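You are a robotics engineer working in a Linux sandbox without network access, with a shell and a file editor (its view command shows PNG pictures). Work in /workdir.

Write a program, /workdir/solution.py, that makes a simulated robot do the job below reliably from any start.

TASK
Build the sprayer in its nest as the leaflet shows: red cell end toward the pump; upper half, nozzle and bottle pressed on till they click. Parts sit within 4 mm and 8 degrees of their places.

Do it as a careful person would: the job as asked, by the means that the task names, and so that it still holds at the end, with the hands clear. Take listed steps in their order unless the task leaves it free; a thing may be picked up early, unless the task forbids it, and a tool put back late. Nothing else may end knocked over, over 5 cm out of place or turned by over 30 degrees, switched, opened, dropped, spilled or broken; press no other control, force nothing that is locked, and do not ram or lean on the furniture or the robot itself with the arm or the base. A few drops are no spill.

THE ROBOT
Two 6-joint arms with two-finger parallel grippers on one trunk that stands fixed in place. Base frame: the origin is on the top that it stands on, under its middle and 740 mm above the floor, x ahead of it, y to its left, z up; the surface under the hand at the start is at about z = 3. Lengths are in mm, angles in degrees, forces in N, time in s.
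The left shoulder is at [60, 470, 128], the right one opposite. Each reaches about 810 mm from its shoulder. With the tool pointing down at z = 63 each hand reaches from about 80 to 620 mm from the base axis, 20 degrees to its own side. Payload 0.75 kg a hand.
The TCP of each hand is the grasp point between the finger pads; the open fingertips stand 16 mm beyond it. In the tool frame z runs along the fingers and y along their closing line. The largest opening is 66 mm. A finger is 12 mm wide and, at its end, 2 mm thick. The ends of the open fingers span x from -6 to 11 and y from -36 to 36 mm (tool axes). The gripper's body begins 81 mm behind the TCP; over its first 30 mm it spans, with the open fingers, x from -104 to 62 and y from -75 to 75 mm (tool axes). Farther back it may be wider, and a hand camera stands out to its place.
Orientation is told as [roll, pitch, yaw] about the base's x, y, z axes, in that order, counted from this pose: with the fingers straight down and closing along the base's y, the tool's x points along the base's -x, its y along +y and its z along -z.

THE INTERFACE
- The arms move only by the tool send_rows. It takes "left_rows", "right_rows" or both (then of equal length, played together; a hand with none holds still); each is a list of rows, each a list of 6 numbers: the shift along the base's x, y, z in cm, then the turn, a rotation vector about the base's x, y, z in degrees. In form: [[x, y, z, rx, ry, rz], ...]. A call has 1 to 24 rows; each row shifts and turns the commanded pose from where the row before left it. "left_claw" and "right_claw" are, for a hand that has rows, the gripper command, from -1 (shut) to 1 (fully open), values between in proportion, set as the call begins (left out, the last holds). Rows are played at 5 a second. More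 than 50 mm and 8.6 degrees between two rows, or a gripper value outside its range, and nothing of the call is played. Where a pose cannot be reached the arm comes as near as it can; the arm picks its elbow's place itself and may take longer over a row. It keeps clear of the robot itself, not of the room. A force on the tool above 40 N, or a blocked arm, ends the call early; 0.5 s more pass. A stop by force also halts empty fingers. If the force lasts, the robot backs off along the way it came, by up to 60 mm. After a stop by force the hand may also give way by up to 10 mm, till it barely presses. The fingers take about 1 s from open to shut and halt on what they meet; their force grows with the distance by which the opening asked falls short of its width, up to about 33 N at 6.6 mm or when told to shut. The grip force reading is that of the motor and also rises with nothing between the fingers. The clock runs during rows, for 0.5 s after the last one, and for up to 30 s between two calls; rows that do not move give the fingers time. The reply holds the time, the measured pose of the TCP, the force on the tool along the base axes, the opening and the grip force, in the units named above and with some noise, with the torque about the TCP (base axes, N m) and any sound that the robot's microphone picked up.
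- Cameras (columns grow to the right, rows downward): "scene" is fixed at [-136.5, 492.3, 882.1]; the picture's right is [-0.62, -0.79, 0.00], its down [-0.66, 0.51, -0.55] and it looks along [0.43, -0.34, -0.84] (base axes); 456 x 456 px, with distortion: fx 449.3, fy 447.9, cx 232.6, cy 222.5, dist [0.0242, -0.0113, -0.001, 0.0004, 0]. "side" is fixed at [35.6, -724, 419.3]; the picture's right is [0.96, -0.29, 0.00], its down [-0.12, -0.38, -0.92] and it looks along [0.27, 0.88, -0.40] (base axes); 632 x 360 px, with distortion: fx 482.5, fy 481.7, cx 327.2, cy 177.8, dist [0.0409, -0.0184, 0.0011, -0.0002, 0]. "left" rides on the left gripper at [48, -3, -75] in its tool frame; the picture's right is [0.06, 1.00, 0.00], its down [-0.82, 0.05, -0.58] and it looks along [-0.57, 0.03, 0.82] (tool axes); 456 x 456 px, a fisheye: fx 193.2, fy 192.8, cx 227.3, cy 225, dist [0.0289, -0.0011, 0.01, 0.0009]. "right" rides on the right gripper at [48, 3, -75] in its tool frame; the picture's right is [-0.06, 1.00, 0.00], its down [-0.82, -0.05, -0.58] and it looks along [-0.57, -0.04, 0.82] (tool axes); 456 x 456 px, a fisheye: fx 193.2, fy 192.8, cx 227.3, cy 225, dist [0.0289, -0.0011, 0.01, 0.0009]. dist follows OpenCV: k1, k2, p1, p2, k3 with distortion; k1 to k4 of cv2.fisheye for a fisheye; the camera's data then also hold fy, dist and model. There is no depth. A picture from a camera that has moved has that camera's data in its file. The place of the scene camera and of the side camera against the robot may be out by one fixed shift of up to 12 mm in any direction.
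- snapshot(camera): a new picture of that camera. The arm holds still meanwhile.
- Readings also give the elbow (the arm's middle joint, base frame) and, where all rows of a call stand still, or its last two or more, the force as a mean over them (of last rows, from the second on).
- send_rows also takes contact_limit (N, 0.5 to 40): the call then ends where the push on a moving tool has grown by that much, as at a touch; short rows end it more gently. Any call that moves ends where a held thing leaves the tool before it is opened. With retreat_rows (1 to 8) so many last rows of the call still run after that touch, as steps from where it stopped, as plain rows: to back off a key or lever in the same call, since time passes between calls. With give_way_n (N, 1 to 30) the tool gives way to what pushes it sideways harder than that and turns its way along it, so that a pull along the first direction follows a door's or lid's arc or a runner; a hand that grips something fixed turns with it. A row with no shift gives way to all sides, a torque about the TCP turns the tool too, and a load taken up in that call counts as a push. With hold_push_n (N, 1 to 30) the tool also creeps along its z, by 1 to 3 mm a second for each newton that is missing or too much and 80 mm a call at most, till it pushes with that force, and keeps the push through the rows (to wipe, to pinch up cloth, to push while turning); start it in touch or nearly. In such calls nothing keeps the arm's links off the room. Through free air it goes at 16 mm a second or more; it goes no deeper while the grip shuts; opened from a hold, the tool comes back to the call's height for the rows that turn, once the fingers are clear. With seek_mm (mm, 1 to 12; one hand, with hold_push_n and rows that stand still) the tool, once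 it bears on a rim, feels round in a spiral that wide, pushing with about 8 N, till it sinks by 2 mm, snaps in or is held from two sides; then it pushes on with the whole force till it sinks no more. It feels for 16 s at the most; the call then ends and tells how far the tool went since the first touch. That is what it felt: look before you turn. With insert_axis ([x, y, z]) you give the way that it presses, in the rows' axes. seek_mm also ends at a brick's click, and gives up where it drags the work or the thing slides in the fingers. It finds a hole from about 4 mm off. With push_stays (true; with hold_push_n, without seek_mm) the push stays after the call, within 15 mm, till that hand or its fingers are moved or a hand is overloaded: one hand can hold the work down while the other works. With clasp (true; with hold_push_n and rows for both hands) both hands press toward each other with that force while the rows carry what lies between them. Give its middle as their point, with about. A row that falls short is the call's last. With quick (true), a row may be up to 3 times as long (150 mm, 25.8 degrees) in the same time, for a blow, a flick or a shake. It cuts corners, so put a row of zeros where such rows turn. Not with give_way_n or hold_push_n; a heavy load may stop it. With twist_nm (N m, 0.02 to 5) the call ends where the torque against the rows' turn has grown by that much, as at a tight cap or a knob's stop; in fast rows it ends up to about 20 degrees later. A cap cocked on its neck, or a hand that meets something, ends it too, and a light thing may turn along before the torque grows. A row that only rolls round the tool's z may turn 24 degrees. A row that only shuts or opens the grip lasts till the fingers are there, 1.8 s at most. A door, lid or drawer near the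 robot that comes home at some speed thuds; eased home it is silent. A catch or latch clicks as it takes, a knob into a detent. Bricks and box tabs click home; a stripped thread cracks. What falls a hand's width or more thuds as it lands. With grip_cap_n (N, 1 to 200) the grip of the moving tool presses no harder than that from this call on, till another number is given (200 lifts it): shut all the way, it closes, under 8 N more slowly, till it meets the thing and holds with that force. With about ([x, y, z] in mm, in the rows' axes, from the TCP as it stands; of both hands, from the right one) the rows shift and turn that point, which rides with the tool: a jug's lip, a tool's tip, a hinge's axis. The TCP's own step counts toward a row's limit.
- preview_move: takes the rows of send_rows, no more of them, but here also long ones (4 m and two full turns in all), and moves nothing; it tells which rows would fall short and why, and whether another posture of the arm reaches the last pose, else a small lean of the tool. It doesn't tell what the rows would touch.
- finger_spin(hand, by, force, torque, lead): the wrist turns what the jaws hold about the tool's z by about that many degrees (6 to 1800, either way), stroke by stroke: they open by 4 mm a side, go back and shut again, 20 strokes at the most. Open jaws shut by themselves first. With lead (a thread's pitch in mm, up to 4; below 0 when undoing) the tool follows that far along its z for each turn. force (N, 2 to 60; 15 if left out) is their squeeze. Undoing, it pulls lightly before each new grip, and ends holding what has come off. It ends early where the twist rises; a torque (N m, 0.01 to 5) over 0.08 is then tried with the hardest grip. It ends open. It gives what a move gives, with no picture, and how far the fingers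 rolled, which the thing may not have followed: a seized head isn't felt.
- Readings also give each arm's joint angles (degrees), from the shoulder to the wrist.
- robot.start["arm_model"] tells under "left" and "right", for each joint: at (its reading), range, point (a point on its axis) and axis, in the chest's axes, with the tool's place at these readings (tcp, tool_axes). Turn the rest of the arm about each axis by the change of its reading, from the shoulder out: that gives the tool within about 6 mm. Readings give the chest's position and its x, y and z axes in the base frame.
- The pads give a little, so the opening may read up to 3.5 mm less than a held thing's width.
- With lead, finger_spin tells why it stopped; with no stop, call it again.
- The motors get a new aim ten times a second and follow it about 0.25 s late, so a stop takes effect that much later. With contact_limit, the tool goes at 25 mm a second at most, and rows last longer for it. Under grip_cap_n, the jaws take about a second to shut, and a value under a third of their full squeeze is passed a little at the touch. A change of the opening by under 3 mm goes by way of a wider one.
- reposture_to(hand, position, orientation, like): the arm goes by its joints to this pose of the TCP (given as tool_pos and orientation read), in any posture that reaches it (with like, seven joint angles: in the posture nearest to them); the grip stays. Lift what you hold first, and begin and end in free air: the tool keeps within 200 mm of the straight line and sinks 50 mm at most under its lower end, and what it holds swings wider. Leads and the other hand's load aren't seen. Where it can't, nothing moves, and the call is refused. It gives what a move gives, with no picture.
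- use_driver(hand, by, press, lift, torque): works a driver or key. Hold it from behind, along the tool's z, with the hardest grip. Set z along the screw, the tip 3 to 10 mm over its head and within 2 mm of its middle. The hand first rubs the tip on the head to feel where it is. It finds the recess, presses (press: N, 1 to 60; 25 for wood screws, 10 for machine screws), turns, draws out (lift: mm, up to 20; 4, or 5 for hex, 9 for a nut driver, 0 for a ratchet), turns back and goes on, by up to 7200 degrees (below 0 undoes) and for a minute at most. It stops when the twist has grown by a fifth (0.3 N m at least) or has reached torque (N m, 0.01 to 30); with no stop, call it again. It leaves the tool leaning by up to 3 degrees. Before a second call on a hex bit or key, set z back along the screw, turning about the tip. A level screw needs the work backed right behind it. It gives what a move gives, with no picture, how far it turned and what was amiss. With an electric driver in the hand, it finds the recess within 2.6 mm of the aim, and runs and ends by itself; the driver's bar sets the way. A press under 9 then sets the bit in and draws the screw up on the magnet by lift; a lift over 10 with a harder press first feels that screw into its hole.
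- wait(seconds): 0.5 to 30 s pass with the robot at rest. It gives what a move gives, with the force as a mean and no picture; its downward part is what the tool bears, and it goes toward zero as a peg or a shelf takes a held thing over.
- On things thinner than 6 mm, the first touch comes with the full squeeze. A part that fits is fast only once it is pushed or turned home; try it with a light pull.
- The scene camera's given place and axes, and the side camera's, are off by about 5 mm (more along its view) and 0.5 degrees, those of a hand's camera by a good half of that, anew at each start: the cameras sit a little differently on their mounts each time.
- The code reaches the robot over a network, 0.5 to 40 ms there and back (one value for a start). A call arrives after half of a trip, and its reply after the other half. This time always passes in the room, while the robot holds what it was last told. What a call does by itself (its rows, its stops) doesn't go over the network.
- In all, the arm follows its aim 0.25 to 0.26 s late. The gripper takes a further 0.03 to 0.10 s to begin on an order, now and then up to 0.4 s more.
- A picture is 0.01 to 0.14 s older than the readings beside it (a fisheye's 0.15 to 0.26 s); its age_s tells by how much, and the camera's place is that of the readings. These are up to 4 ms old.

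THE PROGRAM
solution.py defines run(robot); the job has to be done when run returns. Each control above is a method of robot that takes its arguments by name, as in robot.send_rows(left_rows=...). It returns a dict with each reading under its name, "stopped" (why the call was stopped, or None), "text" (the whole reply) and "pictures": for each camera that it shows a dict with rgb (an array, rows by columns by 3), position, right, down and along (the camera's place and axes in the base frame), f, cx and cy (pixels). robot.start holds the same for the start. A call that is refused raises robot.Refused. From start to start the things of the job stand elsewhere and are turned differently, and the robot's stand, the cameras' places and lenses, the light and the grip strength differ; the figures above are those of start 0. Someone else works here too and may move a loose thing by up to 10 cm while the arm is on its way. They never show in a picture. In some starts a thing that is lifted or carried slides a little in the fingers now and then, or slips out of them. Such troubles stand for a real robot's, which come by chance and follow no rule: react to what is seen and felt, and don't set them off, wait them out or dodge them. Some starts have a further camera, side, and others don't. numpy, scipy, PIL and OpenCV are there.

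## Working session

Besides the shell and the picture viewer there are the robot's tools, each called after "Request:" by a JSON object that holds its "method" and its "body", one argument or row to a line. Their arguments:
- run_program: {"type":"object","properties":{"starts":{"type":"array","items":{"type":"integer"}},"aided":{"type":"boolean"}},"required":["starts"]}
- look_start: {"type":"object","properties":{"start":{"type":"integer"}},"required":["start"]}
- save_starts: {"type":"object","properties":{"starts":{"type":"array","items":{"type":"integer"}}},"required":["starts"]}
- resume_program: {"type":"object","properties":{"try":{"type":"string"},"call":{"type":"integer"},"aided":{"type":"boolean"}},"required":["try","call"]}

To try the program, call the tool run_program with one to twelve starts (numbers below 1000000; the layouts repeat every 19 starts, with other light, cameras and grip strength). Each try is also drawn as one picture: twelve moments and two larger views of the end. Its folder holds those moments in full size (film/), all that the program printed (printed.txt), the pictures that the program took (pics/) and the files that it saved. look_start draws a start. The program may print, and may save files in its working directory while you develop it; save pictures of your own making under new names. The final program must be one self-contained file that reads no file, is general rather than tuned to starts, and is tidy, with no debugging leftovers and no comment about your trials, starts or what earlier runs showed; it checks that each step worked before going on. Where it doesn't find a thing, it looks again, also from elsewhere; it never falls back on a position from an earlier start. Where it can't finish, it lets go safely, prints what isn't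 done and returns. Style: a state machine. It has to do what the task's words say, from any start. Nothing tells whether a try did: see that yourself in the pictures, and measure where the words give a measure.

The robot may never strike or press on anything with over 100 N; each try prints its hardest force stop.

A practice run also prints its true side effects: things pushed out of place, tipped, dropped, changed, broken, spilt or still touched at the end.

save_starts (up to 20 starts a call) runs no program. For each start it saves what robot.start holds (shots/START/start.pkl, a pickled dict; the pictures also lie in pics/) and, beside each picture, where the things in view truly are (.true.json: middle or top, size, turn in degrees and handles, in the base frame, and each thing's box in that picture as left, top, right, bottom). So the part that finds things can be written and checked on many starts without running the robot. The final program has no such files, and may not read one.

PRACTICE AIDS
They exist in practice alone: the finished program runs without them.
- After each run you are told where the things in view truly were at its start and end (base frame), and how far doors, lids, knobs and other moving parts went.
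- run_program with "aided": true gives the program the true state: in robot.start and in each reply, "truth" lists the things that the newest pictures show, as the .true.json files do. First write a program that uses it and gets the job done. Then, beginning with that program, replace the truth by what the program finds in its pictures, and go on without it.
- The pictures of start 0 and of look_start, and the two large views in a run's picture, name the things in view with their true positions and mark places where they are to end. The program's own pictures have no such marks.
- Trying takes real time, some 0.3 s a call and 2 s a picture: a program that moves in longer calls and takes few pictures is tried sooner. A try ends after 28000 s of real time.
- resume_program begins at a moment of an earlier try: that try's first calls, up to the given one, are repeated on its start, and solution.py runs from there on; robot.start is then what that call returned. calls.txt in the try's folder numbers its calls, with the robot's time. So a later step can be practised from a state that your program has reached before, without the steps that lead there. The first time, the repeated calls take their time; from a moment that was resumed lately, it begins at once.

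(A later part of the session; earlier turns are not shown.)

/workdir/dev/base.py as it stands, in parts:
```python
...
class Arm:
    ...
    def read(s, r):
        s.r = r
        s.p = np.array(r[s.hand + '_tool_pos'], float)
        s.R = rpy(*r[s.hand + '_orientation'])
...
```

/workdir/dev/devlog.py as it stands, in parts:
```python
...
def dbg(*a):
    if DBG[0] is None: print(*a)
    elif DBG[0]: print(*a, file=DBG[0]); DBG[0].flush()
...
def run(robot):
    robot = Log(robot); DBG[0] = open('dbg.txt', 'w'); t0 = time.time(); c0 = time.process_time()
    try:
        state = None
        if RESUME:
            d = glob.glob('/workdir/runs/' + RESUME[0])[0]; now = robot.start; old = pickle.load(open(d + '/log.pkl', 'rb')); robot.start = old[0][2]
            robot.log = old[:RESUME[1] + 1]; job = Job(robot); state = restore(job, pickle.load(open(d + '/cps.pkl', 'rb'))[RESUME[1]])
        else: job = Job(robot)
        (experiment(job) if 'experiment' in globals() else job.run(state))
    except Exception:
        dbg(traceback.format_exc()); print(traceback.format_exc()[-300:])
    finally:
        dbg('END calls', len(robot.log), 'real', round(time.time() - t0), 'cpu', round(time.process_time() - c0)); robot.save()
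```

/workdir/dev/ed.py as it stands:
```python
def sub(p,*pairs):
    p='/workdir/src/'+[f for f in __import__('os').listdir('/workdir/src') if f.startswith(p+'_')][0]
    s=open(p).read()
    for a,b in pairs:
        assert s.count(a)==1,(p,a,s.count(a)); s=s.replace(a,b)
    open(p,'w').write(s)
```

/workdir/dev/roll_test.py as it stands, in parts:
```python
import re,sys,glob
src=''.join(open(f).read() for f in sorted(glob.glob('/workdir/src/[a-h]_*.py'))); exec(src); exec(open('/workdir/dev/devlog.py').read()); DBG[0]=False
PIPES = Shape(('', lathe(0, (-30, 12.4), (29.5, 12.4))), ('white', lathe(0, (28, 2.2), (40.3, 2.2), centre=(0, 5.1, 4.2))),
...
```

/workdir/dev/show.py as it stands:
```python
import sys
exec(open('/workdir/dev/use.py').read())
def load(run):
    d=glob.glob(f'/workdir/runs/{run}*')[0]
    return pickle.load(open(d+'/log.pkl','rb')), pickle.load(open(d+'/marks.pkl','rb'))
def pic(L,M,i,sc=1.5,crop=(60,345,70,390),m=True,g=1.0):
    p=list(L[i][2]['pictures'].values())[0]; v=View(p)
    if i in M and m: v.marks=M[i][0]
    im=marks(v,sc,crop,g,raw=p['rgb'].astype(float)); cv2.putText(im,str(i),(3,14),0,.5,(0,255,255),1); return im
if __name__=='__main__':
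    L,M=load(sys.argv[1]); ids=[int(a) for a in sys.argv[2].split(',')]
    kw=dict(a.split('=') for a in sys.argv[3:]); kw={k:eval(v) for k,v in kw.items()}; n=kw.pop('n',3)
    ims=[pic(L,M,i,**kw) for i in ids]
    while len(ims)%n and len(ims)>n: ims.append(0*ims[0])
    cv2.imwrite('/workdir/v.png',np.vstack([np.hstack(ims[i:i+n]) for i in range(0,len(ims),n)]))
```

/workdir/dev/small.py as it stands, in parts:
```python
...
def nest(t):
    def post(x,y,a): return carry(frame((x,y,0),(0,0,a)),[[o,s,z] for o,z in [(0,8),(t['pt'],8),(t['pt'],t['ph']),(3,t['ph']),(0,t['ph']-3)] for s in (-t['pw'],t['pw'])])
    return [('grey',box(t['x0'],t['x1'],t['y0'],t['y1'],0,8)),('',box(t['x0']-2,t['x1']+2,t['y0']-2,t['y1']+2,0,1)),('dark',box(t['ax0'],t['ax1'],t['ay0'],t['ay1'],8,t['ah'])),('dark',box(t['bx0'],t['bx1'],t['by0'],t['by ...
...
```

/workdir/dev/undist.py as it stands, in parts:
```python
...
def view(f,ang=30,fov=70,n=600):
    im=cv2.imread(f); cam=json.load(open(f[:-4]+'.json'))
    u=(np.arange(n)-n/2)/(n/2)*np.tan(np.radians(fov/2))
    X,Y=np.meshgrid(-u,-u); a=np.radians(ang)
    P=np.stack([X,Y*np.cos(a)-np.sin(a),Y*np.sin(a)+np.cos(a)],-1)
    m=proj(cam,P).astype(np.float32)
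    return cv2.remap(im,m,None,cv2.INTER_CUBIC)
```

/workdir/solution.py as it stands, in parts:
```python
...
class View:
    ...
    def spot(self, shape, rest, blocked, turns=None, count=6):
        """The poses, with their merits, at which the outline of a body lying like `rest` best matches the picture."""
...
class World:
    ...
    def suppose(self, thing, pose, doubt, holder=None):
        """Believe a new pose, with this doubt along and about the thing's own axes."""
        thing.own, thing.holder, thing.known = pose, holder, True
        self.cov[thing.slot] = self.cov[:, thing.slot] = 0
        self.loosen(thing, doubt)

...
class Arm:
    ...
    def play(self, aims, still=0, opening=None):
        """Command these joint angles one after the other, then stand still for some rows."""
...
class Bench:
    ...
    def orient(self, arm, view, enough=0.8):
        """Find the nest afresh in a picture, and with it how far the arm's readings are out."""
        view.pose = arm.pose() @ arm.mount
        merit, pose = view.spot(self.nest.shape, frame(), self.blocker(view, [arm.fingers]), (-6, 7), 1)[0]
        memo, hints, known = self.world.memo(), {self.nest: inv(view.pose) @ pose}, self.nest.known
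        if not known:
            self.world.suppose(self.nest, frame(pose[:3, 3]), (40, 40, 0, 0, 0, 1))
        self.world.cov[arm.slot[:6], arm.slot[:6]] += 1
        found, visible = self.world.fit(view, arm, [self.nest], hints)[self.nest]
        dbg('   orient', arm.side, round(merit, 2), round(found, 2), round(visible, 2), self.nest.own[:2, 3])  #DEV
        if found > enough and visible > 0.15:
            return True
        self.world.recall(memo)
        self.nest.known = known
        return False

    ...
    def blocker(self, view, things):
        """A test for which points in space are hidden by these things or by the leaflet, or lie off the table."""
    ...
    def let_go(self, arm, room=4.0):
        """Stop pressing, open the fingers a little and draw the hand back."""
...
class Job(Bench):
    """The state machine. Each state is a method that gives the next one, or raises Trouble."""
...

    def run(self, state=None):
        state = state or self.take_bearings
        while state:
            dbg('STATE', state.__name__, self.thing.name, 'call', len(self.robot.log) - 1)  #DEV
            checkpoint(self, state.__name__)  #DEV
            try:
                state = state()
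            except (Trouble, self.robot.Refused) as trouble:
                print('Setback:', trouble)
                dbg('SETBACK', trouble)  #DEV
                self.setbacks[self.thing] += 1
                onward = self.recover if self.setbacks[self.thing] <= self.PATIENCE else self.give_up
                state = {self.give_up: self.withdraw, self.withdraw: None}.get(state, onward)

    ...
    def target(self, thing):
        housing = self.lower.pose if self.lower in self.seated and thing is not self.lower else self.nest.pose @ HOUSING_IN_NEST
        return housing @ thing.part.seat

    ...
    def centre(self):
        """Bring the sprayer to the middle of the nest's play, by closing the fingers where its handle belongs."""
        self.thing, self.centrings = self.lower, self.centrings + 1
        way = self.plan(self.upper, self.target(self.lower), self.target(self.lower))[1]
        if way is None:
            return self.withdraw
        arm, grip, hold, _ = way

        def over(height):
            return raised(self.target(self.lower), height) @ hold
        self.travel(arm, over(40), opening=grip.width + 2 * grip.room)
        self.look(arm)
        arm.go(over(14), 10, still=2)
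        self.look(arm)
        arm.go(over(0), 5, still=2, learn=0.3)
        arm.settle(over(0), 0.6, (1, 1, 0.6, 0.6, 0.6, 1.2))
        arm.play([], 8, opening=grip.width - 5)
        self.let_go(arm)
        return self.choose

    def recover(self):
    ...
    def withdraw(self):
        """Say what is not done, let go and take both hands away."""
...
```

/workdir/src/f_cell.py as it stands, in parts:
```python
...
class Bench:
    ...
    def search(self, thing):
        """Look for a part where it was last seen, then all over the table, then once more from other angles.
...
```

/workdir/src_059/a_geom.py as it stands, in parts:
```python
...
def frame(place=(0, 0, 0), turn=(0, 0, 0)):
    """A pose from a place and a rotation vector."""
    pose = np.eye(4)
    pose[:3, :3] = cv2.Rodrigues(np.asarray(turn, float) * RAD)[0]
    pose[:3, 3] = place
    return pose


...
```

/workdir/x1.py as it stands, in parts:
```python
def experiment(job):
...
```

```bash
cd /workdir && ls runs/059_start130/ && ls runs | tail -15 && cat runs/059_start130/printed.txt && cat dev/sum.sh && cat dev/inner.py && python dev/inner.py "059_*"
```

```text
calls.txt
cps.pkl
dbg.txt
film
film.png
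log.pkl
marks.pkl
pics
printed.txt
solution.py
057_start124
057_start132
058_start114
059_start125
059_start126
059_start127
059_start128
059_start129
059_start130
059_start131
059_start133
059_start134
059_start142
059_start152
059_start161
Setback: the muzzle plate does not go down into its groove
The sprayer is built.
#!/bin/sh
# usage: sum.sh run [from-line] [count]
grep -v "guess\|STATE choose\|STATE release\|STATE recover\|  push" /workdir/runs/$1/dbg.txt | awk '/plan/{p=$0; next} {if(p){print p; p=""} print}' | cut -c1-150 | sed -n "${2:-1},$((${2:-1}+${3:-60}))p"
import pickle,re,glob,sys,numpy as np,math
N={'purple battery cell':'c','sprayer pump':'p','flanged bottle collar':'k','muzzle plate':'m','black-keyed switch panel':'s'}
for d in sorted(sum([glob.glob('/workdir/runs/'+p) for p in sys.argv[1:]],[])):
    txt=open(d+'/dbg.txt').read()
    if 'STATE close' not in txt: continue
    L=pickle.load(open(d+'/log.pkl','rb'))
    for m in re.finditer(r'STATE close upper half call (\d+)(.*?)(?=STATE close|STATE fetch nozzle|$)',txt,re.S):
        call=int(m[1]); T={}; out={}
        for l in L[max(call-60,0):call+1]:
            T={t['name']:t for t in l[2].get('truth',[])}
            if 'lower housing half' not in T: continue
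            lo=T['lower housing half']; a=math.radians(lo['yaw']+90)
            for k,v in N.items():
                if k in T:
                    r=np.array(T[k]['centre'],float)-lo['centre']; x=r[0]*math.cos(a)+r[1]*math.sin(a); y=-r[0]*math.sin(a)+r[1]*math.cos(a)
                    out[v]='%s(%.0f,%.0f,%d-%d y%d t%d)'%(v,x,y,*T[k]['foot_top_z'],T[k]['yaw']-lo['yaw']-90,T[k]['tilt'])
        h=''.join(x[0] for x in re.findall(r'HEARD (\w+)',m[2]))
        print(d.split('/')[-1].replace('_start',' '),*[out.get(v,'-') for v in 'cpkms'],h)
059 125 c(-38,79,16-30 y-90 t0) p(59,-2,16-40 y-90 t0) k(32,-58,14-42 y-90 t90) m(59,-100,11-45 y0 t90) s(59,94,9-47 y0 t90) s
059 126 c(-38,80,16-30 y-90 t0) p(60,-2,16-40 y-90 t0) k(32,-58,14-42 y-90 t90) m(59,-99,11-45 y0 t90) s(59,94,10-46 y0 t90) s
059 127 c(-40,80,13-33 y-92 t36) p(59,-3,16-40 y-90 t0) k(32,-59,14-42 y-90 t90) m(58,-100,10-46 y0 t90) s(60,92,11-45 y0 t90) s
059 128 c(-41,79,16-30 y-90 t0) p(59,-5,16-40 y-90 t0) k(32,-58,14-42 y-90 t90) m(59,-99,11-45 y0 t90) s(59,93,10-45 y0 t91) s
059 129 c(-40,80,16-30 y-90 t0) p(59,-2,16-40 y-90 t0) k(32,-58,14-42 y-90 t90) m(59,-99,10-45 y0 t90) s(60,94,11-45 y0 t90) s
059 130 c(-39,84,14-32 y84 t108) p(59,-6,16-40 y-90 t0) k(32,-59,14-42 y-90 t90) m(58,-100,11-45 y0 t90) s(60,93,11-45 y-2 t90) s
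059 131 c(-39,80,16-30 y-90 t0) p(60,-4,16-40 y-90 t0) k(32,-59,14-42 y-90 t90) m(58,-99,11-45 y-1 t90) s(60,93,10-46 y-1 t90) s
059 133 c(-38,80,16-30 y-90 t0) p(59,-2,16-40 y-90 t0) k(32,-58,14-42 y-90 t90) m(57,-100,9-49 y0 t90) s(59,94,10-46 y-1 t91) s
059 134 c(-39,81,16-30 y-92 t0) p(59,-1,16-40 y-90 t0) k(32,-58,14-42 y-90 t90) m(58,-99,10-47 y0 t90) s(60,94,11-45 y1 t89) s
059 142 c(-39,80,16-30 y-90 t0) p(60,-3,16-40 y-91 t0) k(32,-59,14-42 y-90 t90) m(57,-100,8-50 y0 t90) s(61,92,11-45 y0 t90) s
059 152 c(-39,79,16-30 y-90 t0) p(59,-1,16-40 y-90 t0) k(32,-58,14-42 y-90 t90) m(59,-100,11-45 y0 t90) s(59,94,11-45 y0 t90) spspspspsps
059 161 c(-40,80,16-30 y-92 t0) p(59,-3,16-40 y-90 t0) k(33,-58,14-42 y-90 t90) m(61,-99,11-45 y0 t90) s(59,94,11-45 y-1 t91) s
```

```bash
cd /workdir && grep -n "STATE\|offset" runs/059_start130/dbg.txt | grep -v "choose\|release" | sed -n 1,90p; cat dev/multi.py
```

```text
1:STATE take_bearings nest call 0
6:STATE find lower half call 7
24:   offset lower half [-15.5 239.1  -7.1   0.1  -3.   14.3] T [222, 252, 8] -76 2 [-6, 22]
26:STATE find cell call 9
42:STATE find pump call 11
71:STATE find upper half call 16
86:STATE fetch lower half call 23
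94:STATE lay lower half call 34
102:   offset lower half [ 2.7  0.3  6.5 -0.5 -2.3  0.5] T [238, 28, 22] -89 2 [7, 36]
109:   offset lower half [ 1.7 -3.8 12.6 -1.8 -1.1  0.1] T [236, 25, 29] -90 3 [14, 44]
116:   offset lower half [-1.7 -0.3  1.8 -0.  -0.4 -0.3] T [232, 29, 18] -90 0 [8, 28]
118:STATE check lower half call 104
120:   offset lower half [-1.7 -0.5  1.8 -0.  -0.8 -0.4] T [232, 29, 18] -90 0 [8, 28]
122:STATE fetch cell call 106
130:STATE bed cell call 119
135:STATE check cell call 131
139:   offset cell [-1.5  1.8 -1.   0.   2.7 -4.9] T [192, 112, 23] 84 108 [14, 32]
141:STATE unroll pump call 135
144:STATE fetch pump call 138
152:STATE bed pump call 149
157:STATE check pump call 164
160:   offset pump [ 0.6 -0.3  3.4  0.   2.3  0.9] T [292, 24, 28] -90 0 [16, 40]
163:   offset pump [ 3.1  0.6 -0.7  0.  -0.4  0.3] T [292, 24, 28] -90 0 [16, 40]
165:STATE fetch collar call 170
173:STATE slot collar call 183
183:   offset collar [ 0.4 -0.  -0.1 -0.   0.1 -0.1] T [265, -29, 28] -90 89 [13, 43]
185:STATE check collar call 214
187:   offset collar [-0.5 -0.4  0.5  0.  -0.5  0.3] T [264, -29, 28] -90 90 [13, 42]
189:STATE fetch muzzle plate call 215
197:STATE slot muzzle plate call 227
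211:   offset muzzle plate [ 0.9  0.7  5.9  0.3  1.7 -0.1] T [292, -70, 31] 1 92 [9, 53]
217:   offset muzzle plate [ 0.4 -1.1  5.1 -0.2  0.8  0.1] T [293, -73, 31] 1 90 [10, 52]
223:   offset muzzle plate [ 0.3 -1.3  4.9 -0.4  0.6 -0.2] T [292, -73, 31] 1 90 [10, 52]
229:   offset muzzle plate [ 0.1  1.5  4.9 -0.3  0.8  0.2] T [292, -71, 31] 1 90 [10, 52]
235:   offset muzzle plate [ 0.1 -0.7  4.5 -0.4  0.5  0.1] T [292, -73, 31] 1 90 [10, 51]
237:STATE recover muzzle plate call 318
238:STATE slot muzzle plate call 322
251:   offset muzzle plate [ 0.5  0.   2.7 -0.7  0.6  0.1] T [294, -67, 29] 1 89 [8, 49]
253:STATE check muzzle plate call 374
257:   offset muzzle plate [-1.2 -1.6  0.7  0.2  0.   0.2] T [293, -67, 29] 1 90 [9, 49]
259:STATE fetch switch panel call 377
261:STATE move_aside switch panel call 377
269:STATE park switch panel call 389
275:STATE fetch switch panel call 400
283:STATE slot switch panel call 415
293:   offset switch panel [ 0.2 -1.1  2.6  0.4 -0.2  0.2] T [293, 124, 30] 0 89 [13, 47]
299:   offset switch panel [-0.2  0.6  0.8  1.   0.2  0.1] T [292, 126, 28] -1 89 [11, 45]
301:STATE check switch panel call 464
303:   offset switch panel [ 0.1  0.2  0.4 -0.1 -0.1 -0.3] T [292, 126, 28] -1 90 [11, 45]
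305:STATE inspect upper half call 465
307:   offset cell [-1.3  1.5  0.8 -0.  -0.1  0.4] T [194, 115, 23] 85 108 [14, 32]
308:   offset pump [ 2.7  0.4 -0.7 -0.  -0.4  0.3] T [293, 27, 28] -89 0 [16, 40]
309:   offset collar [-0.1  0.3  1.   0.   0.3  0.4] T [267, -26, 28] -89 90 [14, 42]
310:   offset muzzle plate [ 0.1 -0.  -0.1 -0.   0.2  0.2] T [294, -67, 28] 1 90 [11, 45]
312:STATE fetch upper half call 467
320:STATE close upper half call 478
329:STATE check upper half call 503
330:STATE press upper half call 503
335:STATE fetch nozzle call 519
343:STATE push nozzle call 531
349:   offset nozzle [ -0.5 -19.   -0.3   0.5   0.    0.1] T [293, -94, 29] -2 92 [19, 39]
360:STATE check nozzle call 557
362:STATE fetch bottle call 557
370:STATE push bottle call 570
376:   offset bottle [-22.5  -0.5  -0.2  -0.   -0.3   0.1] T [196, -26, 28] -90 90 [9, 46]
391:STATE check bottle call 601
393:STATE review bottle call 601
395:   offset nozzle [-0.2  0.2 -0.3  0.  -0.  -0.1] T [294, -75, 27] -1 93 [18, 37]
396:   offset bottle [ 1.1 -0.1 -1.5 -0.  -0.9 -0.1] T [221, -25, 27] -90 91 [8, 46]
397:   offset lower half [-0.3  2.4  0.   0.  -0.   0.3] T [234, 32, 18] -89 0 [8, 28]
398:   offset lower half [-0.3  2.4  0.   0.  -0.   0.3] T [234, 32, 18] -89 0 [8, 28]
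399:STATE centre bottle call 604
404:STATE review lower half call 613
406:   offset nozzle [-0.4 -2.   0.8 -0.  -0.  -0. ] T [294, -78, 28] -1 92 [18, 37]
407:   offset bottle [ 1.2 -2.8 -1.2  0.  -0.9 -0.5] T [221, -28, 27] -90 91 [7, 47]
408:   offset lower half [-0.2  2.9  0.   0.  -0.   0.4] T [234, 29, 18] -89 0 [8, 28]
409:   offset lower half [-0.2  2.9  0.   0.  -0.   0.4] T [234, 29, 18] -89 0 [8, 28]
410:STATE centre lower half call 615
416:STATE review lower half call 627
418:   offset nozzle [-0.1  0.9 -0.8  0.   0.   0.1] T [294, -75, 27] -1 92 [18, 37]
419:   offset bottle [ 1.   0.4 -1.7  0.  -0.7  0.3] T [221, -26, 27] -89 91 [7, 46]
420:   offset lower half [-0.2  1.4  0.   0.  -0.   0.4] T [234, 32, 18] -89 0 [8, 28]
421:   offset lower half [-0.2  1.4  0.   0.  -0.   0.4] T [234, 32, 18] -89 0 [8, 28]
422:STATE withdraw lower half call 629
import sys
__name__='x'; exec(open('/workdir/dev/show.py').read())
kw=dict(a.split('=') for a in sys.argv[2:]); kw={k:eval(v) for k,v in kw.items()}; n=kw.pop('n',3); ims=[]
for spec in sys.argv[1].split(';'):
    run,ids=spec.split(':'); L,M=load(run)
    ims+=[pic(L,M,int(i),**kw) for i in ids.split(',')]
while len(ims)%n and len(ims)>n: ims.append(0*ims[0])
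cv2.imwrite('/workdir/v.png',np.vstack([np.hstack(ims[i:i+n]) for i in range(0,len(ims),n)]))
```

```bash
cd /workdir && sed -n 130,141p runs/059_start130/dbg.txt; sed -n 305,312p runs/059_start130/dbg.txt; grep -n "look" runs/059_start129/dbg.txt | grep "cell" | tail -4; sed -n 1,30p dev/show.py
```

```text
STATE bed cell call 119
   look 121 l nest 0.77/0.30 lower half 0.85/0.64 cell 0.85/0.57
   look 124 l nest 0.60/0.17 lower half 0.76/0.50 cell 0.83/0.59
   look 126 l nest 0.63/0.17 lower half 0.82/0.50 cell 0.84/0.59
   settle 2 [ 0.1  0.4 -0.2 -0.1  0.8  0. ]
STATE check cell call 131
   look 132 l nest 0.87/0.33 lower half 0.86/0.76 cell 0.83/1.00
   widened cell 0 [0.57 1.  ] [0.73 1.  ]
   look 135 l nest 0.69/0.49 lower half 0.79/0.84 cell 0.73/1.00
   offset cell [-1.5  1.8 -1.   0.   2.7 -4.9] T [192, 112, 23] 84 108 [14, 32]
STATE choose cell call 135
STATE unroll pump call 135
STATE inspect upper half call 465
   look 467 l nest 0.90/0.53 lower half 0.85/0.68 cell 0.84/0.22 pump 0.98/1.00 collar 0.73/0.97 muzzle plate 0.78/0.52
   offset cell [-1.3  1.5  0.8 -0.  -0.1  0.4] T [194, 115, 23] 85 108 [14, 32]
   offset pump [ 2.7  0.4 -0.7 -0.  -0.4  0.3] T [293, 27, 28] -89 0 [16, 40]
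   offset collar [-0.1  0.3  1.   0.   0.3  0.4] T [267, -26, 28] -89 90 [14, 42]
   offset muzzle plate [ 0.1 -0.  -0.1 -0.   0.2  0.2] T [294, -67, 28] 1 90 [11, 45]
STATE choose upper half call 467
STATE fetch upper half call 467
163:   look 120 l nest 0.97/0.18 lower half 0.79/0.46 cell 0.73/0.63
166:   look 127 l nest 0.99/0.29 lower half 0.83/0.64 cell 0.88/1.00
168:   look 129 l nest 0.77/0.46 lower half 0.79/0.86 cell 0.99/1.00
300:   look 363 l nest 0.87/0.49 lower half 0.84/0.69 cell 0.85/0.30 pump 0.98/1.00 collar 0.82/0.95 muzzle plate 0.67/0.53
import sys
exec(open('/workdir/dev/use.py').read())
def load(run):
    d=glob.glob(f'/workdir/runs/{run}*')[0]
    return pickle.load(open(d+'/log.pkl','rb')), pickle.load(open(d+'/marks.pkl','rb'))
def pic(L,M,i,sc=1.5,crop=(60,345,70,390),m=True,g=1.0):
    p=list(L[i][2]['pictures'].values())[0]; v=View(p)
    if i in M and m: v.marks=M[i][0]
    im=marks(v,sc,crop,g,raw=p['rgb'].astype(float)); cv2.putText(im,str(i),(3,14),0,.5,(0,255,255),1); return im
if __name__=='__main__':
    L,M=load(sys.argv[1]); ids=[int(a) for a in sys.argv[2].split(',')]
    kw=dict(a.split('=') for a in sys.argv[3:]); kw={k:eval(v) for k,v in kw.items()}; n=kw.pop('n',3)
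    ims=[pic(L,M,i,**kw) for i in ids]
    while len(ims)%n and len(ims)>n: ims.append(0*ims[0])
    cv2.imwrite('/workdir/v.png',np.vstack([np.hstack(ims[i:i+n]) for i in range(0,len(ims),n)]))
```

```bash
cd /workdir && python dev/multi.py "059_start130:126,132,135,467;059_start129:127,129" sc=2.2 n=3 m=False "crop=(110,330,120,340)"
```

```text
(no output)
```

View /workdir/v.png

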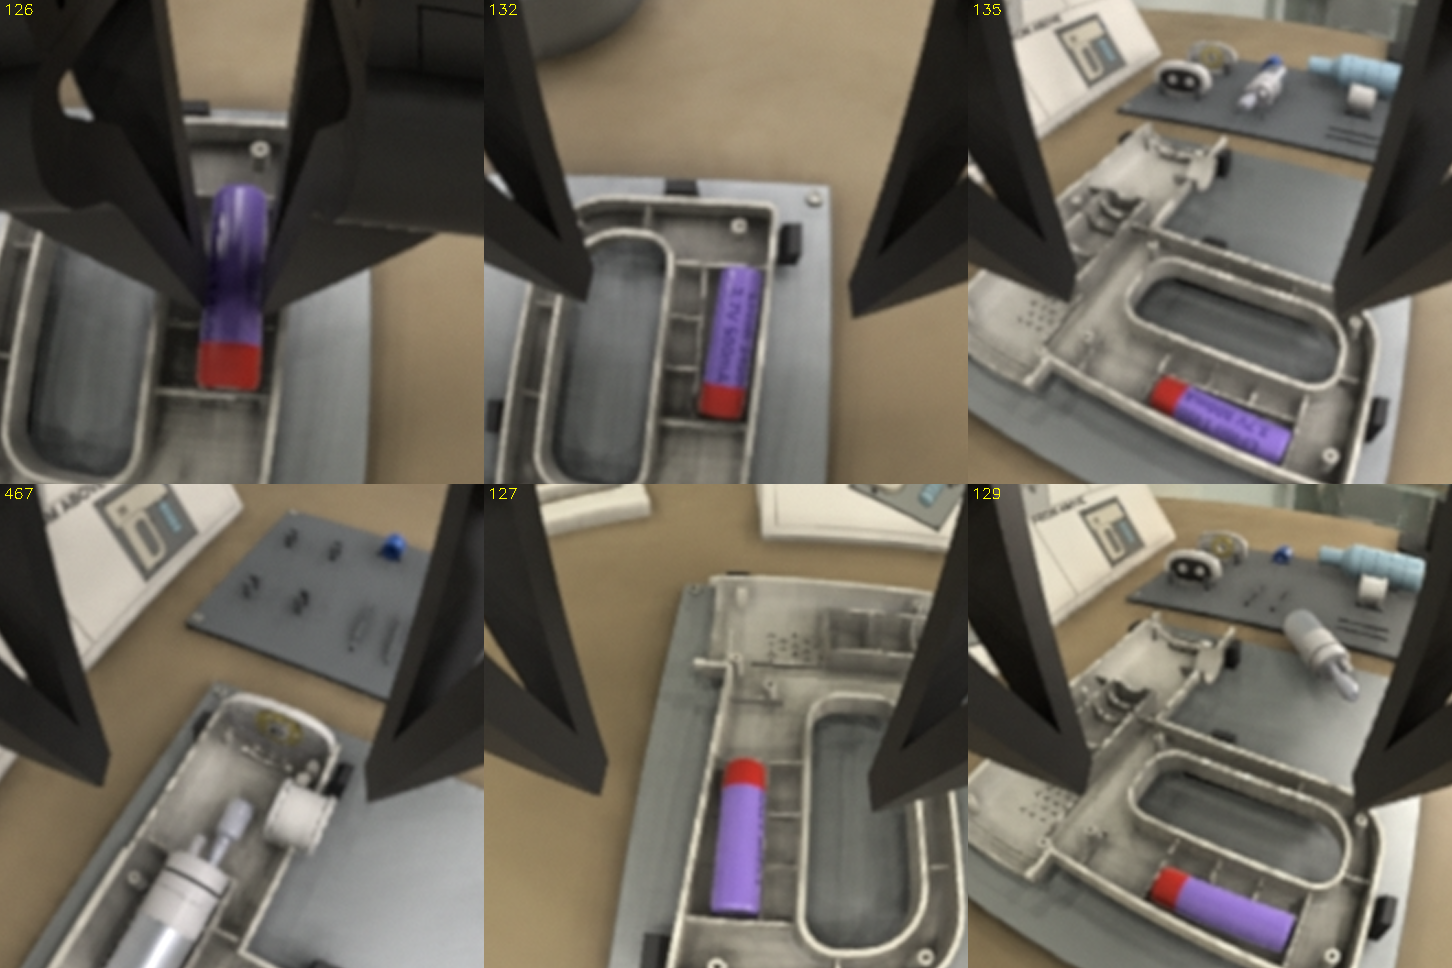

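```bash
cd /workdir && cat > dev/centring.py <<'E'
import re,glob,sys
OFF={0:(0,50),11:(0,50),5:(50,50),17:(50,50),14:(-50,50),15:(-50,50),16:(-50,50),9:(-150,50),3:(-100,0),7:(-100,0),13:(-100,0),4:(-50,0),12:(50,0),18:(50,-50)}
for d in sorted(sum([glob.glob('/workdir/runs/'+p) for p in sys.argv[1:]],[])):
    txt=open(d+'/dbg.txt').read(); s=int(d.split('start')[-1]); o=OFF.get(s%19,(0,0)); out=[]
    for blk in txt.split('STATE ')[1:]:
        if blk.startswith('review'):
            m=re.search(r'offset lower half \[(.*?)\] T \[(.*?)\] (\S+)',blk)
            if m:
                e=[float(v) for v in m[1].split()]; t=[float(v) for v in m[2].split(',')]
                lk=re.findall(r'lower half (\d\.\d+/\d\.\d+)',blk)
                out.append('est(%.1f,%.1f,%.1f) T(%d,%d,%d) %s'%(e[0],e[1],e[5],t[0]-285-o[0],t[1]+20-o[1],float(m[3])+90,lk[-1] if lk else ''))
    print(d.split('/')[-1].replace('_start',' '),' | '.join(out))
E
python dev/centring.py "055_*" "057_*" "059_*"
```

```text
055 100 est(0.4,3.0,1.1) T(-1,2,1) 0.74/0.79 | est(0.6,2.6,1.2) T(-1,1,1) 0.69/0.81 | est(0.4,2.7,1.2) T(-2,1,1) 0.74/0.82
055 103 est(0.4,1.6,1.3) T(-1,1,1) 0.74/0.94 | est(0.3,1.8,1.4) T(-1,1,1) 0.74/0.94 | est(0.1,2.4,1.3) T(-2,2,1) 0.77/0.94
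055 105 est(-0.1,2.2,0.2) T(-1,2,1) 0.68/0.93 | est(-0.1,0.4,0.4) T(-1,-1,1) 0.62/0.93
055 107 est(-0.1,1.9,0.7) T(-1,2,1) 0.68/0.93 | est(-0.1,1.2,0.6) T(-1,0,1) 0.65/0.92
055 108 est(-0.0,2.1,0.9) T(-1,2,1) 0.76/0.94 | est(-0.1,1.8,1.0) T(-1,1,1) 0.68/0.94 | est(0.0,1.8,1.0) T(-1,1,1) 0.71/0.94
055 109 est(-0.0,1.9,0.5) T(-1,2,1) 0.63/0.94 | est(0.1,1.3,0.3) T(-1,0,1) 0.77/0.66
055 110 est(0.3,2.6,1.1) T(-1,2,1) 0.72/0.65 | est(0.4,2.8,1.1) T(-1,2,1) 0.78/0.65 | est(0.4,1.9,1.1) T(-2,1,1) 0.75/0.67
055 111 est(0.9,1.5,0.8) T(-1,2,0) 0.69/0.67 | est(0.5,0.7,1.0) T(-1,0,1) 0.70/0.65
055 112 est(0.3,3.0,1.2) T(-1,2,1) 0.76/0.92 | est(-0.1,2.5,1.4) T(-2,1,1) 0.80/0.88 | est(0.2,1.6,1.3) T(-1,0,1) 0.79/0.91
055 113 
055 97 est(0.3,2.5,1.0) T(-1,2,1) 0.76/0.96 | est(0.3,1.7,1.3) T(-1,0,1) 0.71/0.96 | est(0.1,1.8,1.3) T(-2,1,1) 0.72/0.95
055 99 est(-0.2,2.4,1.3) T(-1,2,1) 0.71/0.94 | est(-0.0,1.4,1.1) T(-1,0,1) 0.73/0.94
057 114 est(-0.3,2.8,0.0) T(-1,2,1) 0.82/0.91 | est(-0.1,1.6,0.1) T(-1,0,1) 0.86/0.80 | est(-0.2,0.3,0.1) T(-1,0,1) 0.79/0.90
057 115 est(-0.4,2.3,0.4) T(-1,2,1) 0.66/0.92 | est(-0.2,1.2,0.5) T(-1,0,1) 0.69/0.94
057 116 est(0.1,2.6,0.6) T(-1,2,1) 0.69/0.92 | est(0.2,3.3,0.5) T(-1,-1,1) 0.46/0.94 | est(0.0,0.3,0.7) T(-1,0,1) 0.68/0.93
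057 117 est(-0.2,2.4,0.3) T(-1,2,1) 0.68/0.93 | est(-0.2,1.3,0.3) T(-1,0,1) 0.68/0.94
057 118 est(0.2,1.4,0.5) T(-1,2,1) 0.70/0.94
057 119 est(0.2,2.6,0.4) T(-1,2,1) 0.85/0.77 | est(0.3,2.1,0.5) T(-2,1,1) 0.82/0.82 | est(0.5,1.2,0.4) T(-1,0,1) 0.77/0.80
057 120 est(-0.2,2.4,0.5) T(-1,2,1) 0.67/0.93 | est(-0.1,1.5,0.6) T(-1,0,1) 0.62/0.94 | est(-0.1,0.8,0.6) T(-1,0,1) 0.62/0.93
057 121 est(0.0,2.1,0.8) T(-1,2,1) 0.76/0.94 | est(0.1,1.2,0.9) T(-1,0,1) 0.73/0.92
057 122 est(0.2,1.8,0.5) T(-1,2,1) 0.72/0.95 | est(0.1,1.6,0.6) T(-1,1,1) 0.72/0.94 | est(0.1,1.2,0.7) T(-1,0,1) 0.64/0.95
057 123 est(0.3,2.6,1.0) T(-1,2,1) 0.74/0.91 | est(0.1,3.5,1.0) T(-1,0,1) 0.59/0.65 | est(0.2,2.6,1.1) T(-1,2,1) 0.70/0.93
057 124 est(-0.2,2.4,1.0) T(-1,2,1) 0.68/0.94 | est(-0.2,1.8,0.9) T(-1,1,1) 0.67/0.94 | est(-0.1,1.5,0.9) T(-1,1,1) 0.66/0.93
057 132 est(-0.2,2.7,0.5) T(-1,2,1) 0.67/0.94 | est(-0.3,1.7,0.6) T(-1,0,1) 0.53/0.93 | est(-0.3,1.0,0.6) T(-1,0,1) 0.67/0.93
059 125 est(0.1,2.7,-0.2) T(-1,2,1) 0.78/0.77 | est(0.2,1.1,-0.0) T(-2,-1,1) 0.82/0.78
059 126 est(-0.2,2.1,0.6) T(-1,2,1) 0.65/0.93 | est(-0.1,2.0,0.5) T(-1,2,1) 0.61/0.92 | est(-0.1,0.5,0.5) T(-1,0,1) 0.60/0.93
059 127 est(0.1,2.4,0.5) T(-1,2,1) 0.71/0.94 | est(0.1,1.3,0.5) T(-1,0,1) 0.70/0.94
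059 128 est(0.0,2.3,0.7) T(-1,2,1) 0.77/0.64 | est(0.1,1.3,0.6) T(-2,1,1) 0.75/0.69
059 129 est(0.4,1.5,0.4) T(-1,2,1) 0.68/0.67 | est(0.3,0.6,0.6) T(-1,0,1) 0.69/0.67
059 130 est(-0.3,2.4,0.3) T(-1,2,1) 0.59/0.66 | est(-0.2,2.9,0.4) T(-1,-1,1) 0.55/0.65 | est(-0.2,1.4,0.4) T(-1,2,1) 0.66/0.64
059 131 est(0.2,1.9,0.3) T(-1,2,0) 0.82/0.88 | est(-0.3,0.4,0.5) T(-1,0,0) 0.76/0.87
059 133 est(0.2,2.8,0.4) T(-1,2,1) 0.76/0.77 | est(0.3,1.9,0.6) T(-1,0,1) 0.77/0.78 | est(0.4,1.0,0.6) T(-1,0,1) 0.78/0.79
059 134 est(-0.2,2.4,0.4) T(-1,2,1) 0.67/0.95 | est(-0.1,1.4,0.4) T(-1,1,1) 0.64/0.94
059 142 est(0.3,2.2,0.6) T(-1,2,1) 0.68/0.92 | est(0.1,1.4,0.7) T(-1,1,1) 0.78/0.64
059 152 est(0.3,2.4,0.4) T(-1,2,1) 0.77/0.90 | est(0.3,0.8,0.4) T(-1,0,1) 0.78/0.89
059 161 est(0.1,2.6,1.2) T(-1,2,1) 0.70/0.62 | est(0.1,1.4,1.1) T(-1,0,1) 0.76/0.63
```

```bash
cd /workdir && grep -l Traceback runs/0[45]*/dbg.txt; cat dev/ed.py; python -c "import pyflakes" ; python -c "import pycodestyle"; cat > /tmp/e1.py <<'E'
exec(open('dev/ed.py').read())
sub('g',("""    def run(self, state=None):
        state = state or self.take_bearings
""","""    def run(self):
        state = self.take_bearings
"""),
("""        arm.play([], 8, opening=grip.width - 5)
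        self.let_go(arm)
""","""        arm.play([], 8, opening=grip.width - 5)
        self.world.suppose(self.lower, self.target(self.lower), np.ones(6))
        self.let_go(arm)
"""))
sub('f',("merit, pose = view.spot(self.nest.shape, frame(), self.blocker(view, [arm.fingers]), (-6, 7), 1)[0]","_, pose = view.spot(self.nest.shape, frame(), self.blocker(view, [arm.fingers]), (-6, 7), 1)[0]"),
("arm.side, round(merit, 2), round(found, 2), round(visible, 2), self.nest","arm.side, round(found, 2), round(visible, 2), self.nest"))
s=open('dev/devlog.py').read()
s=s.replace("(experiment(job) if 'experiment' in globals() else job.run(state))","if state: job.take_bearings = state\n        (experiment(job) if 'experiment' in globals() else job.run())")
open('dev/devlog.py','w').write(s)
s=open('src/a_geom.py').read()
doc='''"""Builds the sprayer in its nest.

The hand cameras find each part by its outline; one filter keeps the poses of all things and the errors of the arms'
readings. A state machine (class Job) takes the parts in the leaflet's order:

    take_bearings -> choose -> find -> choose
                     choose -> move_aside, unroll -> park -> choose     a part is in the way or lies awkwardly
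                     choose -> fetch -> lay    -> release -> check      lower half
                                        bed    -> check (-> nudge)      cell, pump
                                        slot   -> release -> check      collar, muzzle plate, switch panel
                                        close  -> release -> check -> press      upper half, after inspect
                                        push   -> release -> check      nozzle, bottle
                     choose -> review (-> centre) -> withdraw

A step that fails leads to recover, and too many of them on one part to give_up and withdraw.
"""
'''
if not s.startswith('"""'): open('src/a_geom.py','w').write(doc+s)
E
python /tmp/e1.py; cat > fin.sh <<'E'
#!/bin/sh
cd /workdir; { cat src/[a-h]_*.py | grep -v '#DEV$'; printf '\n\ndef run(robot):\n    Job(robot).run()\n'; } > solution.py; python -m py_compile solution.py
E
chmod +x fin.sh; ./fin.sh; wc solution.py; grep -n "dbg\|checkpoint\|DEV\|\.note\|\.rel(\|\.log\b\|marks\|\.last\b\|open(\|truth" solution.py; awk 'length>130{print FILENAME": "FNR": "length}' solution.py
```

```text
runs/041_start22/dbg.txt
runs/058_start114/dbg.txt
def sub(p,*pairs):
    p='/workdir/src/'+[f for f in __import__('os').listdir('/workdir/src') if f.startswith(p+'_')][0]
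    s=open(p).read()
    for a,b in pairs:
        assert s.count(a)==1,(p,a,s.count(a)); s=s.replace(a,b)
    open(p,'w').write(s)
 1881 12211 99481 solution.py
249:        self.tints = {'dark': -np.log(red + green + blue + 70), 'white': blue / 128, 'shell': blue / 128,
776:    level = np.log(crest(view, pose, blocked, 'white', x, 12.5) + 0.05)
797:    steps = np.abs(np.diff(np.log(view.sample('white', carry(pose, lines), blocked) + 0.05)))
solution.py: 877: 131
solution.py: 1196: 131Traceback (most recent call last):
  File "<string>", line 1, in <module>
    import pyflakes
ModuleNotFoundError: No module named 'pyflakes'
Traceback (most recent call last):
  File "<string>", line 1, in <module>
    import pycodestyle
ModuleNotFoundError: No module named 'pycodestyle'
```

```bash
cd /workdir && grep -A12 Traceback runs/041_start22/dbg.txt | tail -5; grep -A14 Traceback runs/058_start114/dbg.txt | tail -5; cat > dev/lint.py <<'E'
import ast,sys,re,builtins
src=open('/workdir/solution.py').read(); tree=ast.parse(src)
# unused locals, unused defs / attrs
for fn in ast.walk(tree):
    if isinstance(fn,ast.FunctionDef):
        st={n.id for n in ast.walk(fn) if isinstance(n,ast.Name) and isinstance(n.ctx,ast.Store)}|{a.arg for a in fn.args.args}
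        ld={n.id for n in ast.walk(fn) if isinstance(n,ast.Name) and isinstance(n.ctx,ast.Load)}
        u=st-ld-{'_','self'}
        if u: print('unused local',fn.name,u)
names=[n.id for n in ast.walk(tree) if isinstance(n,ast.Name) and isinstance(n.ctx,ast.Load)]
attrs=[n.attr for n in ast.walk(tree) if isinstance(n,ast.Attribute) and isinstance(n.ctx,ast.Load)]
for n in ast.walk(tree):
    if isinstance(n,(ast.FunctionDef,ast.ClassDef)) and n.name not in names+attrs and not n.name.startswith('__'): print('unused def',n.name)
    if isinstance(n,ast.Attribute) and isinstance(n.ctx,ast.Store) and n.attr not in attrs: print('unused attr',n.attr)
for n in tree.body+[x for c in tree.body if isinstance(c,ast.ClassDef) for x in c.body]:
    if isinstance(n,ast.Assign):
        for t in ast.walk(n):
            if isinstance(t,ast.Name) and isinstance(t.ctx,ast.Store) and t.id not in names+attrs: print('unused global',t.id)
defined=set(dir(builtins))|{n.id for n in ast.walk(tree) if isinstance(n,ast.Name) and isinstance(n.ctx,ast.Store)}|{n.name for n in ast.walk(tree) if isinstance(n,(ast.FunctionDef,ast.ClassDef))}|{n.arg for n in ast.walk(tree) if isinstance(n,ast.arg)}|{(a.asname or a.name) for n in ast.walk(tree) if isinstance(n,(ast.Import,ast.ImportFrom)) for a in n.names}|{n.name for n in ast.walk(tree) if isinstance(n,ast.ExceptHandler)}
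print('undefined',set(names)-defined)
print('nodoc',[n.name for n in ast.walk(tree) if isinstance(n,(ast.FunctionDef,ast.ClassDef)) and not ast.get_docstring(n) and n.name!='__init__'])
E
python dev/lint.py; awk 'length>120' solution.py | wc -l; sed -n '877p;1196p' solution.py
```

```text
    ~~~~~~~~~~^^^^^^^^^^^^^^^^^^^
  File "solution.py", line 1170, in watch
    self.world.hinge(arm.held, 0, 1)
    ~~~~~~~~~~~~~~~~^^^^^^^^^^^^^^^^
  File "solution.py", line 368, in hinge
  File "solution.py", line 1214, in pinch
    sight()
    ~~~~~^^
  File "solution.py", line 1206, in sight
    raise Trouble('the %s is not where it was' % thing.name)
undefined set()
nodoc ['spin', 'inv', 'carry', 'raised', 'norm', 'unit', 'heading', 'box', 'end_plate', 'handle_grips', 'red_end', 'roughness', 'ribs', 'smooth_back', 'lying', 'rod_grips', 'run', 'pixels', 'pose', 'state', 'restore', 'enlist', 'add', 'loosen', 'memo', 'recall', 'error_map', 'state', 'restore', 'snap', 'go', 'look', 'others', 'home', 'send_home', 'mate', 'run', 'target', 'in_the_way', 'pick_up', 'shown', 'blocked', 'worst', 'shifted', 'over', 'sight', 'tool', 'height', 'over']
48
        self.lower, self.upper, self.cell, self.pump = [self.things[name] for name in ('lower half', 'upper half', 'cell', 'pump')]
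        options = [(cost + extra, grip, hold, roll) for grip in part.grips for hold, cost in grip.tools() for roll, extra in rolls]
```

```bash
cd /workdir && for f in src/[a-h]_*.py; do grep -v '#DEV$' $f | awk -v f=$(basename $f | cut -c1) 'length>120{print f"|"$0}'; done
```

```text
a|        edges = self.edges[(facing[self.edges[:, 2]] != facing[self.edges[:, 3]]) & (self.tints[self.edges[:, 4]] != '')]
b|    return 'dark', carry(frame((x, y, 0), (0, 0, angle)), [[out, side, z] for out, z in profile for side in (-5.6, 5.6)])
b|PUMP = Shape(('any', lathe(0, (-30, 11.4), (-29, 12.2), (1, 12.2))), ('white', lathe(0, (1, 12.5), (28.5, 12.5), (29.5, 11.5))),
b|PIPES = Shape(('', lathe(0, (-30, 12.4), (29.5, 12.4))), ('white', lathe(0, (28, 2.2), (40.3, 2.2), centre=(0, 5.1, 4.2))),
c|        return (norm(pixels - self.centre) < 1.1 * self.focal[0]) & (pixels[..., 1] < self.centre[1] + 0.6 * self.focal[1])
c|        x, y = np.meshgrid(*[self.pose[axis, 3] + np.arange(-cells, cells + 1) * step for axis in (0, 1)], indexing='ij')
c|        falls = {tint: np.pad(np.where(hidden, np.float32(0.2), self.slopes(tint, ground)), ((0, 0), (pad, pad), (pad, pad)),
c|            found.append((float(best[i, j]) / len(points), frame(ground[i, j], (0, 0, turned[i, j])) @ frame(-middle) @ rest))
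c|            alike = (tints[among, None] == other.shape.tints) & np.isfinite(depth) & (other is thing or not thing.holder)
c|                rows[:, mover.slot] = sign * np.c_[pull, np.cross(points - mover.pose()[:3, 3], pull) * RAD] @ mover.error_map()
c|                misfit, rows, normals = self.equations(view, arm, thing, sample, span, hints[thing] if shrink > 1 else None)
d|        """Joint angles, well inside the arm's reach and clear of the stand, that truly put the tool at this pose, or None."""
d|        low = np.maximum(self.range[:, 0] + 3, [-180, -180, 19, -100, 15, -180]) + margin * np.array([1, 1, 3.5, 1, 1, 1])
d|            if before - self.pose()[2, 3] < 0.4 and (self.force[2] - max(idle, 1) > force and lag > 0.1 or lag > 0.15 * force):
e|    Part('nozzle', NOZZLE, frame((0, -107.5, 0)), [Grip((0, -1, 0), 17.5, 90, bite=1.2, room=7, leans=(-17,), flips=(180,))],
e|BODY = [(x, side * y) for x, y in ((62, 35), (25, 75), (0, 25), (-30, 75), (-67, 57), (-104, 40)) for side in (-1, 0, 1)]
f|    OUTLOOKS = [(0, 10), (-140, -50), (-160, -190), (20, -190), (20, -400), (-140, -330), (110, -90), (-130, 130), (-70, 280),
f|        self.lower, self.upper, self.cell, self.pump = [self.things[name] for name in ('lower half', 'upper half', 'cell', 'pump')]
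f|            best = max(best, (self.world.fit(view, arm, [fingers])[fingers][0], fingers.own), key=lambda option: option[0])
f|            glimpsed = thing not in things and (scores[thing][1] < 0.25 or norm(thing.pose[:3, 3] - view.pose[:3, 3]) > 280)
f|        guesses = [(*guess, height) for height in heights for guess in view.spot(part.shape, raised(part.rest, height), blocked)]
f|            lift = max(np.median(self.relief(carry(pose, part.shape.points), [(self.nest.shape, self.nest.own)])) - height, -3)
f|        places = sorted((carry(self.nest.own, (x, y, 0)) for x, y in self.OUTLOOKS), key=lambda place: norm(place - last))
f|            return max(self.cramped(arm.chain(q)[0], arm.held) for a, b in zip(stops, stops[1:]) for q in arm.line(a, b, 60))
f|                mine, theirs = [carry(pose, np.vstack([HAND, box(0, 0, -40, 40, 16, 16)])) for pose in (arm.pose(), tool)]
f|        return max((self.relief(fingers, bodies) + 1 - fingers[:, 2]).max(), bool(walled and thing.part.drop) * (grip.room - 4))
f|        """The least awkward way to take a thing from a pose to another: its cost, and the arm, the grip, the tool's pose
f|        rolls = [(np.eye(4), 0)] + [(frame(turn=np.eye(3)[part.axis] * angle), 4) for angle in (20, -20) if part.axis is not None]
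f|        options = [(cost + extra, grip, hold, roll) for grip in part.grips for hold, cost in grip.tools() for roll, extra in rolls]
f|                if all(q is not None for q in postures) and all(arm.posture(pose @ hold, 1) is not None for pose in approaches):
f|                    total = cost + sum(max(50 - q[2], 0) / 20 + max(q[2] - 132, 0) / 5 + abs(q[5]) / 1000 for q in postures[:2])
f|        """Bring shut fingertips to 8 mm over a point in the lower half's frame. Gives the arm; None if neither reaches."""
g|        housing = self.lower.pose if self.lower in self.seated and thing is not self.lower else self.nest.pose @ HOUSING_IN_NEST
g|            self.world.suppose(thing, frame((*thing.own[:2, 3], HOUSING_IN_NEST[2, 3]), (0, 0, heading(thing.own))), np.ones(6))
g|        bodies = [(other.shape, other.pose) for other in self.others(thing) + [self.nest]] + [(LOWER, self.target(self.lower))]
g|        """The best free place to put a part down at, rolled that far, on its way to its seat: cost, way there and pose."""
g|        return next((pose for pose, tool in tools if arm.posture(tool, 3) is not None and self.cramped(tool) < 20), None)
g|        """The tool pose that has a held nozzle or bottle this far short of its place, slewed to clear the robot's stand."""
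g|        tip, shift = entry * (thing.shape.points @ entry).max(), np.cross((0, 0, aside), entry) - entry * back + (0, 0, height)
g|        """Line the held part up over its seat and lower it till it touches. It must not hide its groove from the camera."""
g|            return self.find if not self.upper.known else self.move_aside if self.in_the_way(self.upper) else self.inspect
g|        unchecked = (thing is self.lower or self.lower in self.seated and thing.part.drop) and thing not in self.verdicts
g|        """See how far the pump has rolled about its axis; if it has, pick it up to be set down one facet further back."""
g|            signs = [abs(proud) < 0.8, attempt > 0 and abs(sunk - self.GROOVE) < 0.75, abs(off @ across) < 1.2, off[2] < 2.3]
g|                seen = self.survey(carry(thing.pose, thing.shape.points.mean(0)), turn, thing, slant=22 * bool(thing.part.drop))
g|        doubted = [thing for thing in self.seated if closing and thing is not self.lower and not self.verdicts.get(thing)]
g|                doubted = [thing for thing in doubted if not (seen.get(thing, 0) > 0.55 and self.sits(thing, 4.5, 3.5, 8))]
g|        print('The sprayer is built.' if self.done else 'Not done: ' + (', '.join(todo) or 'not all parts hold or sit well'))
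```

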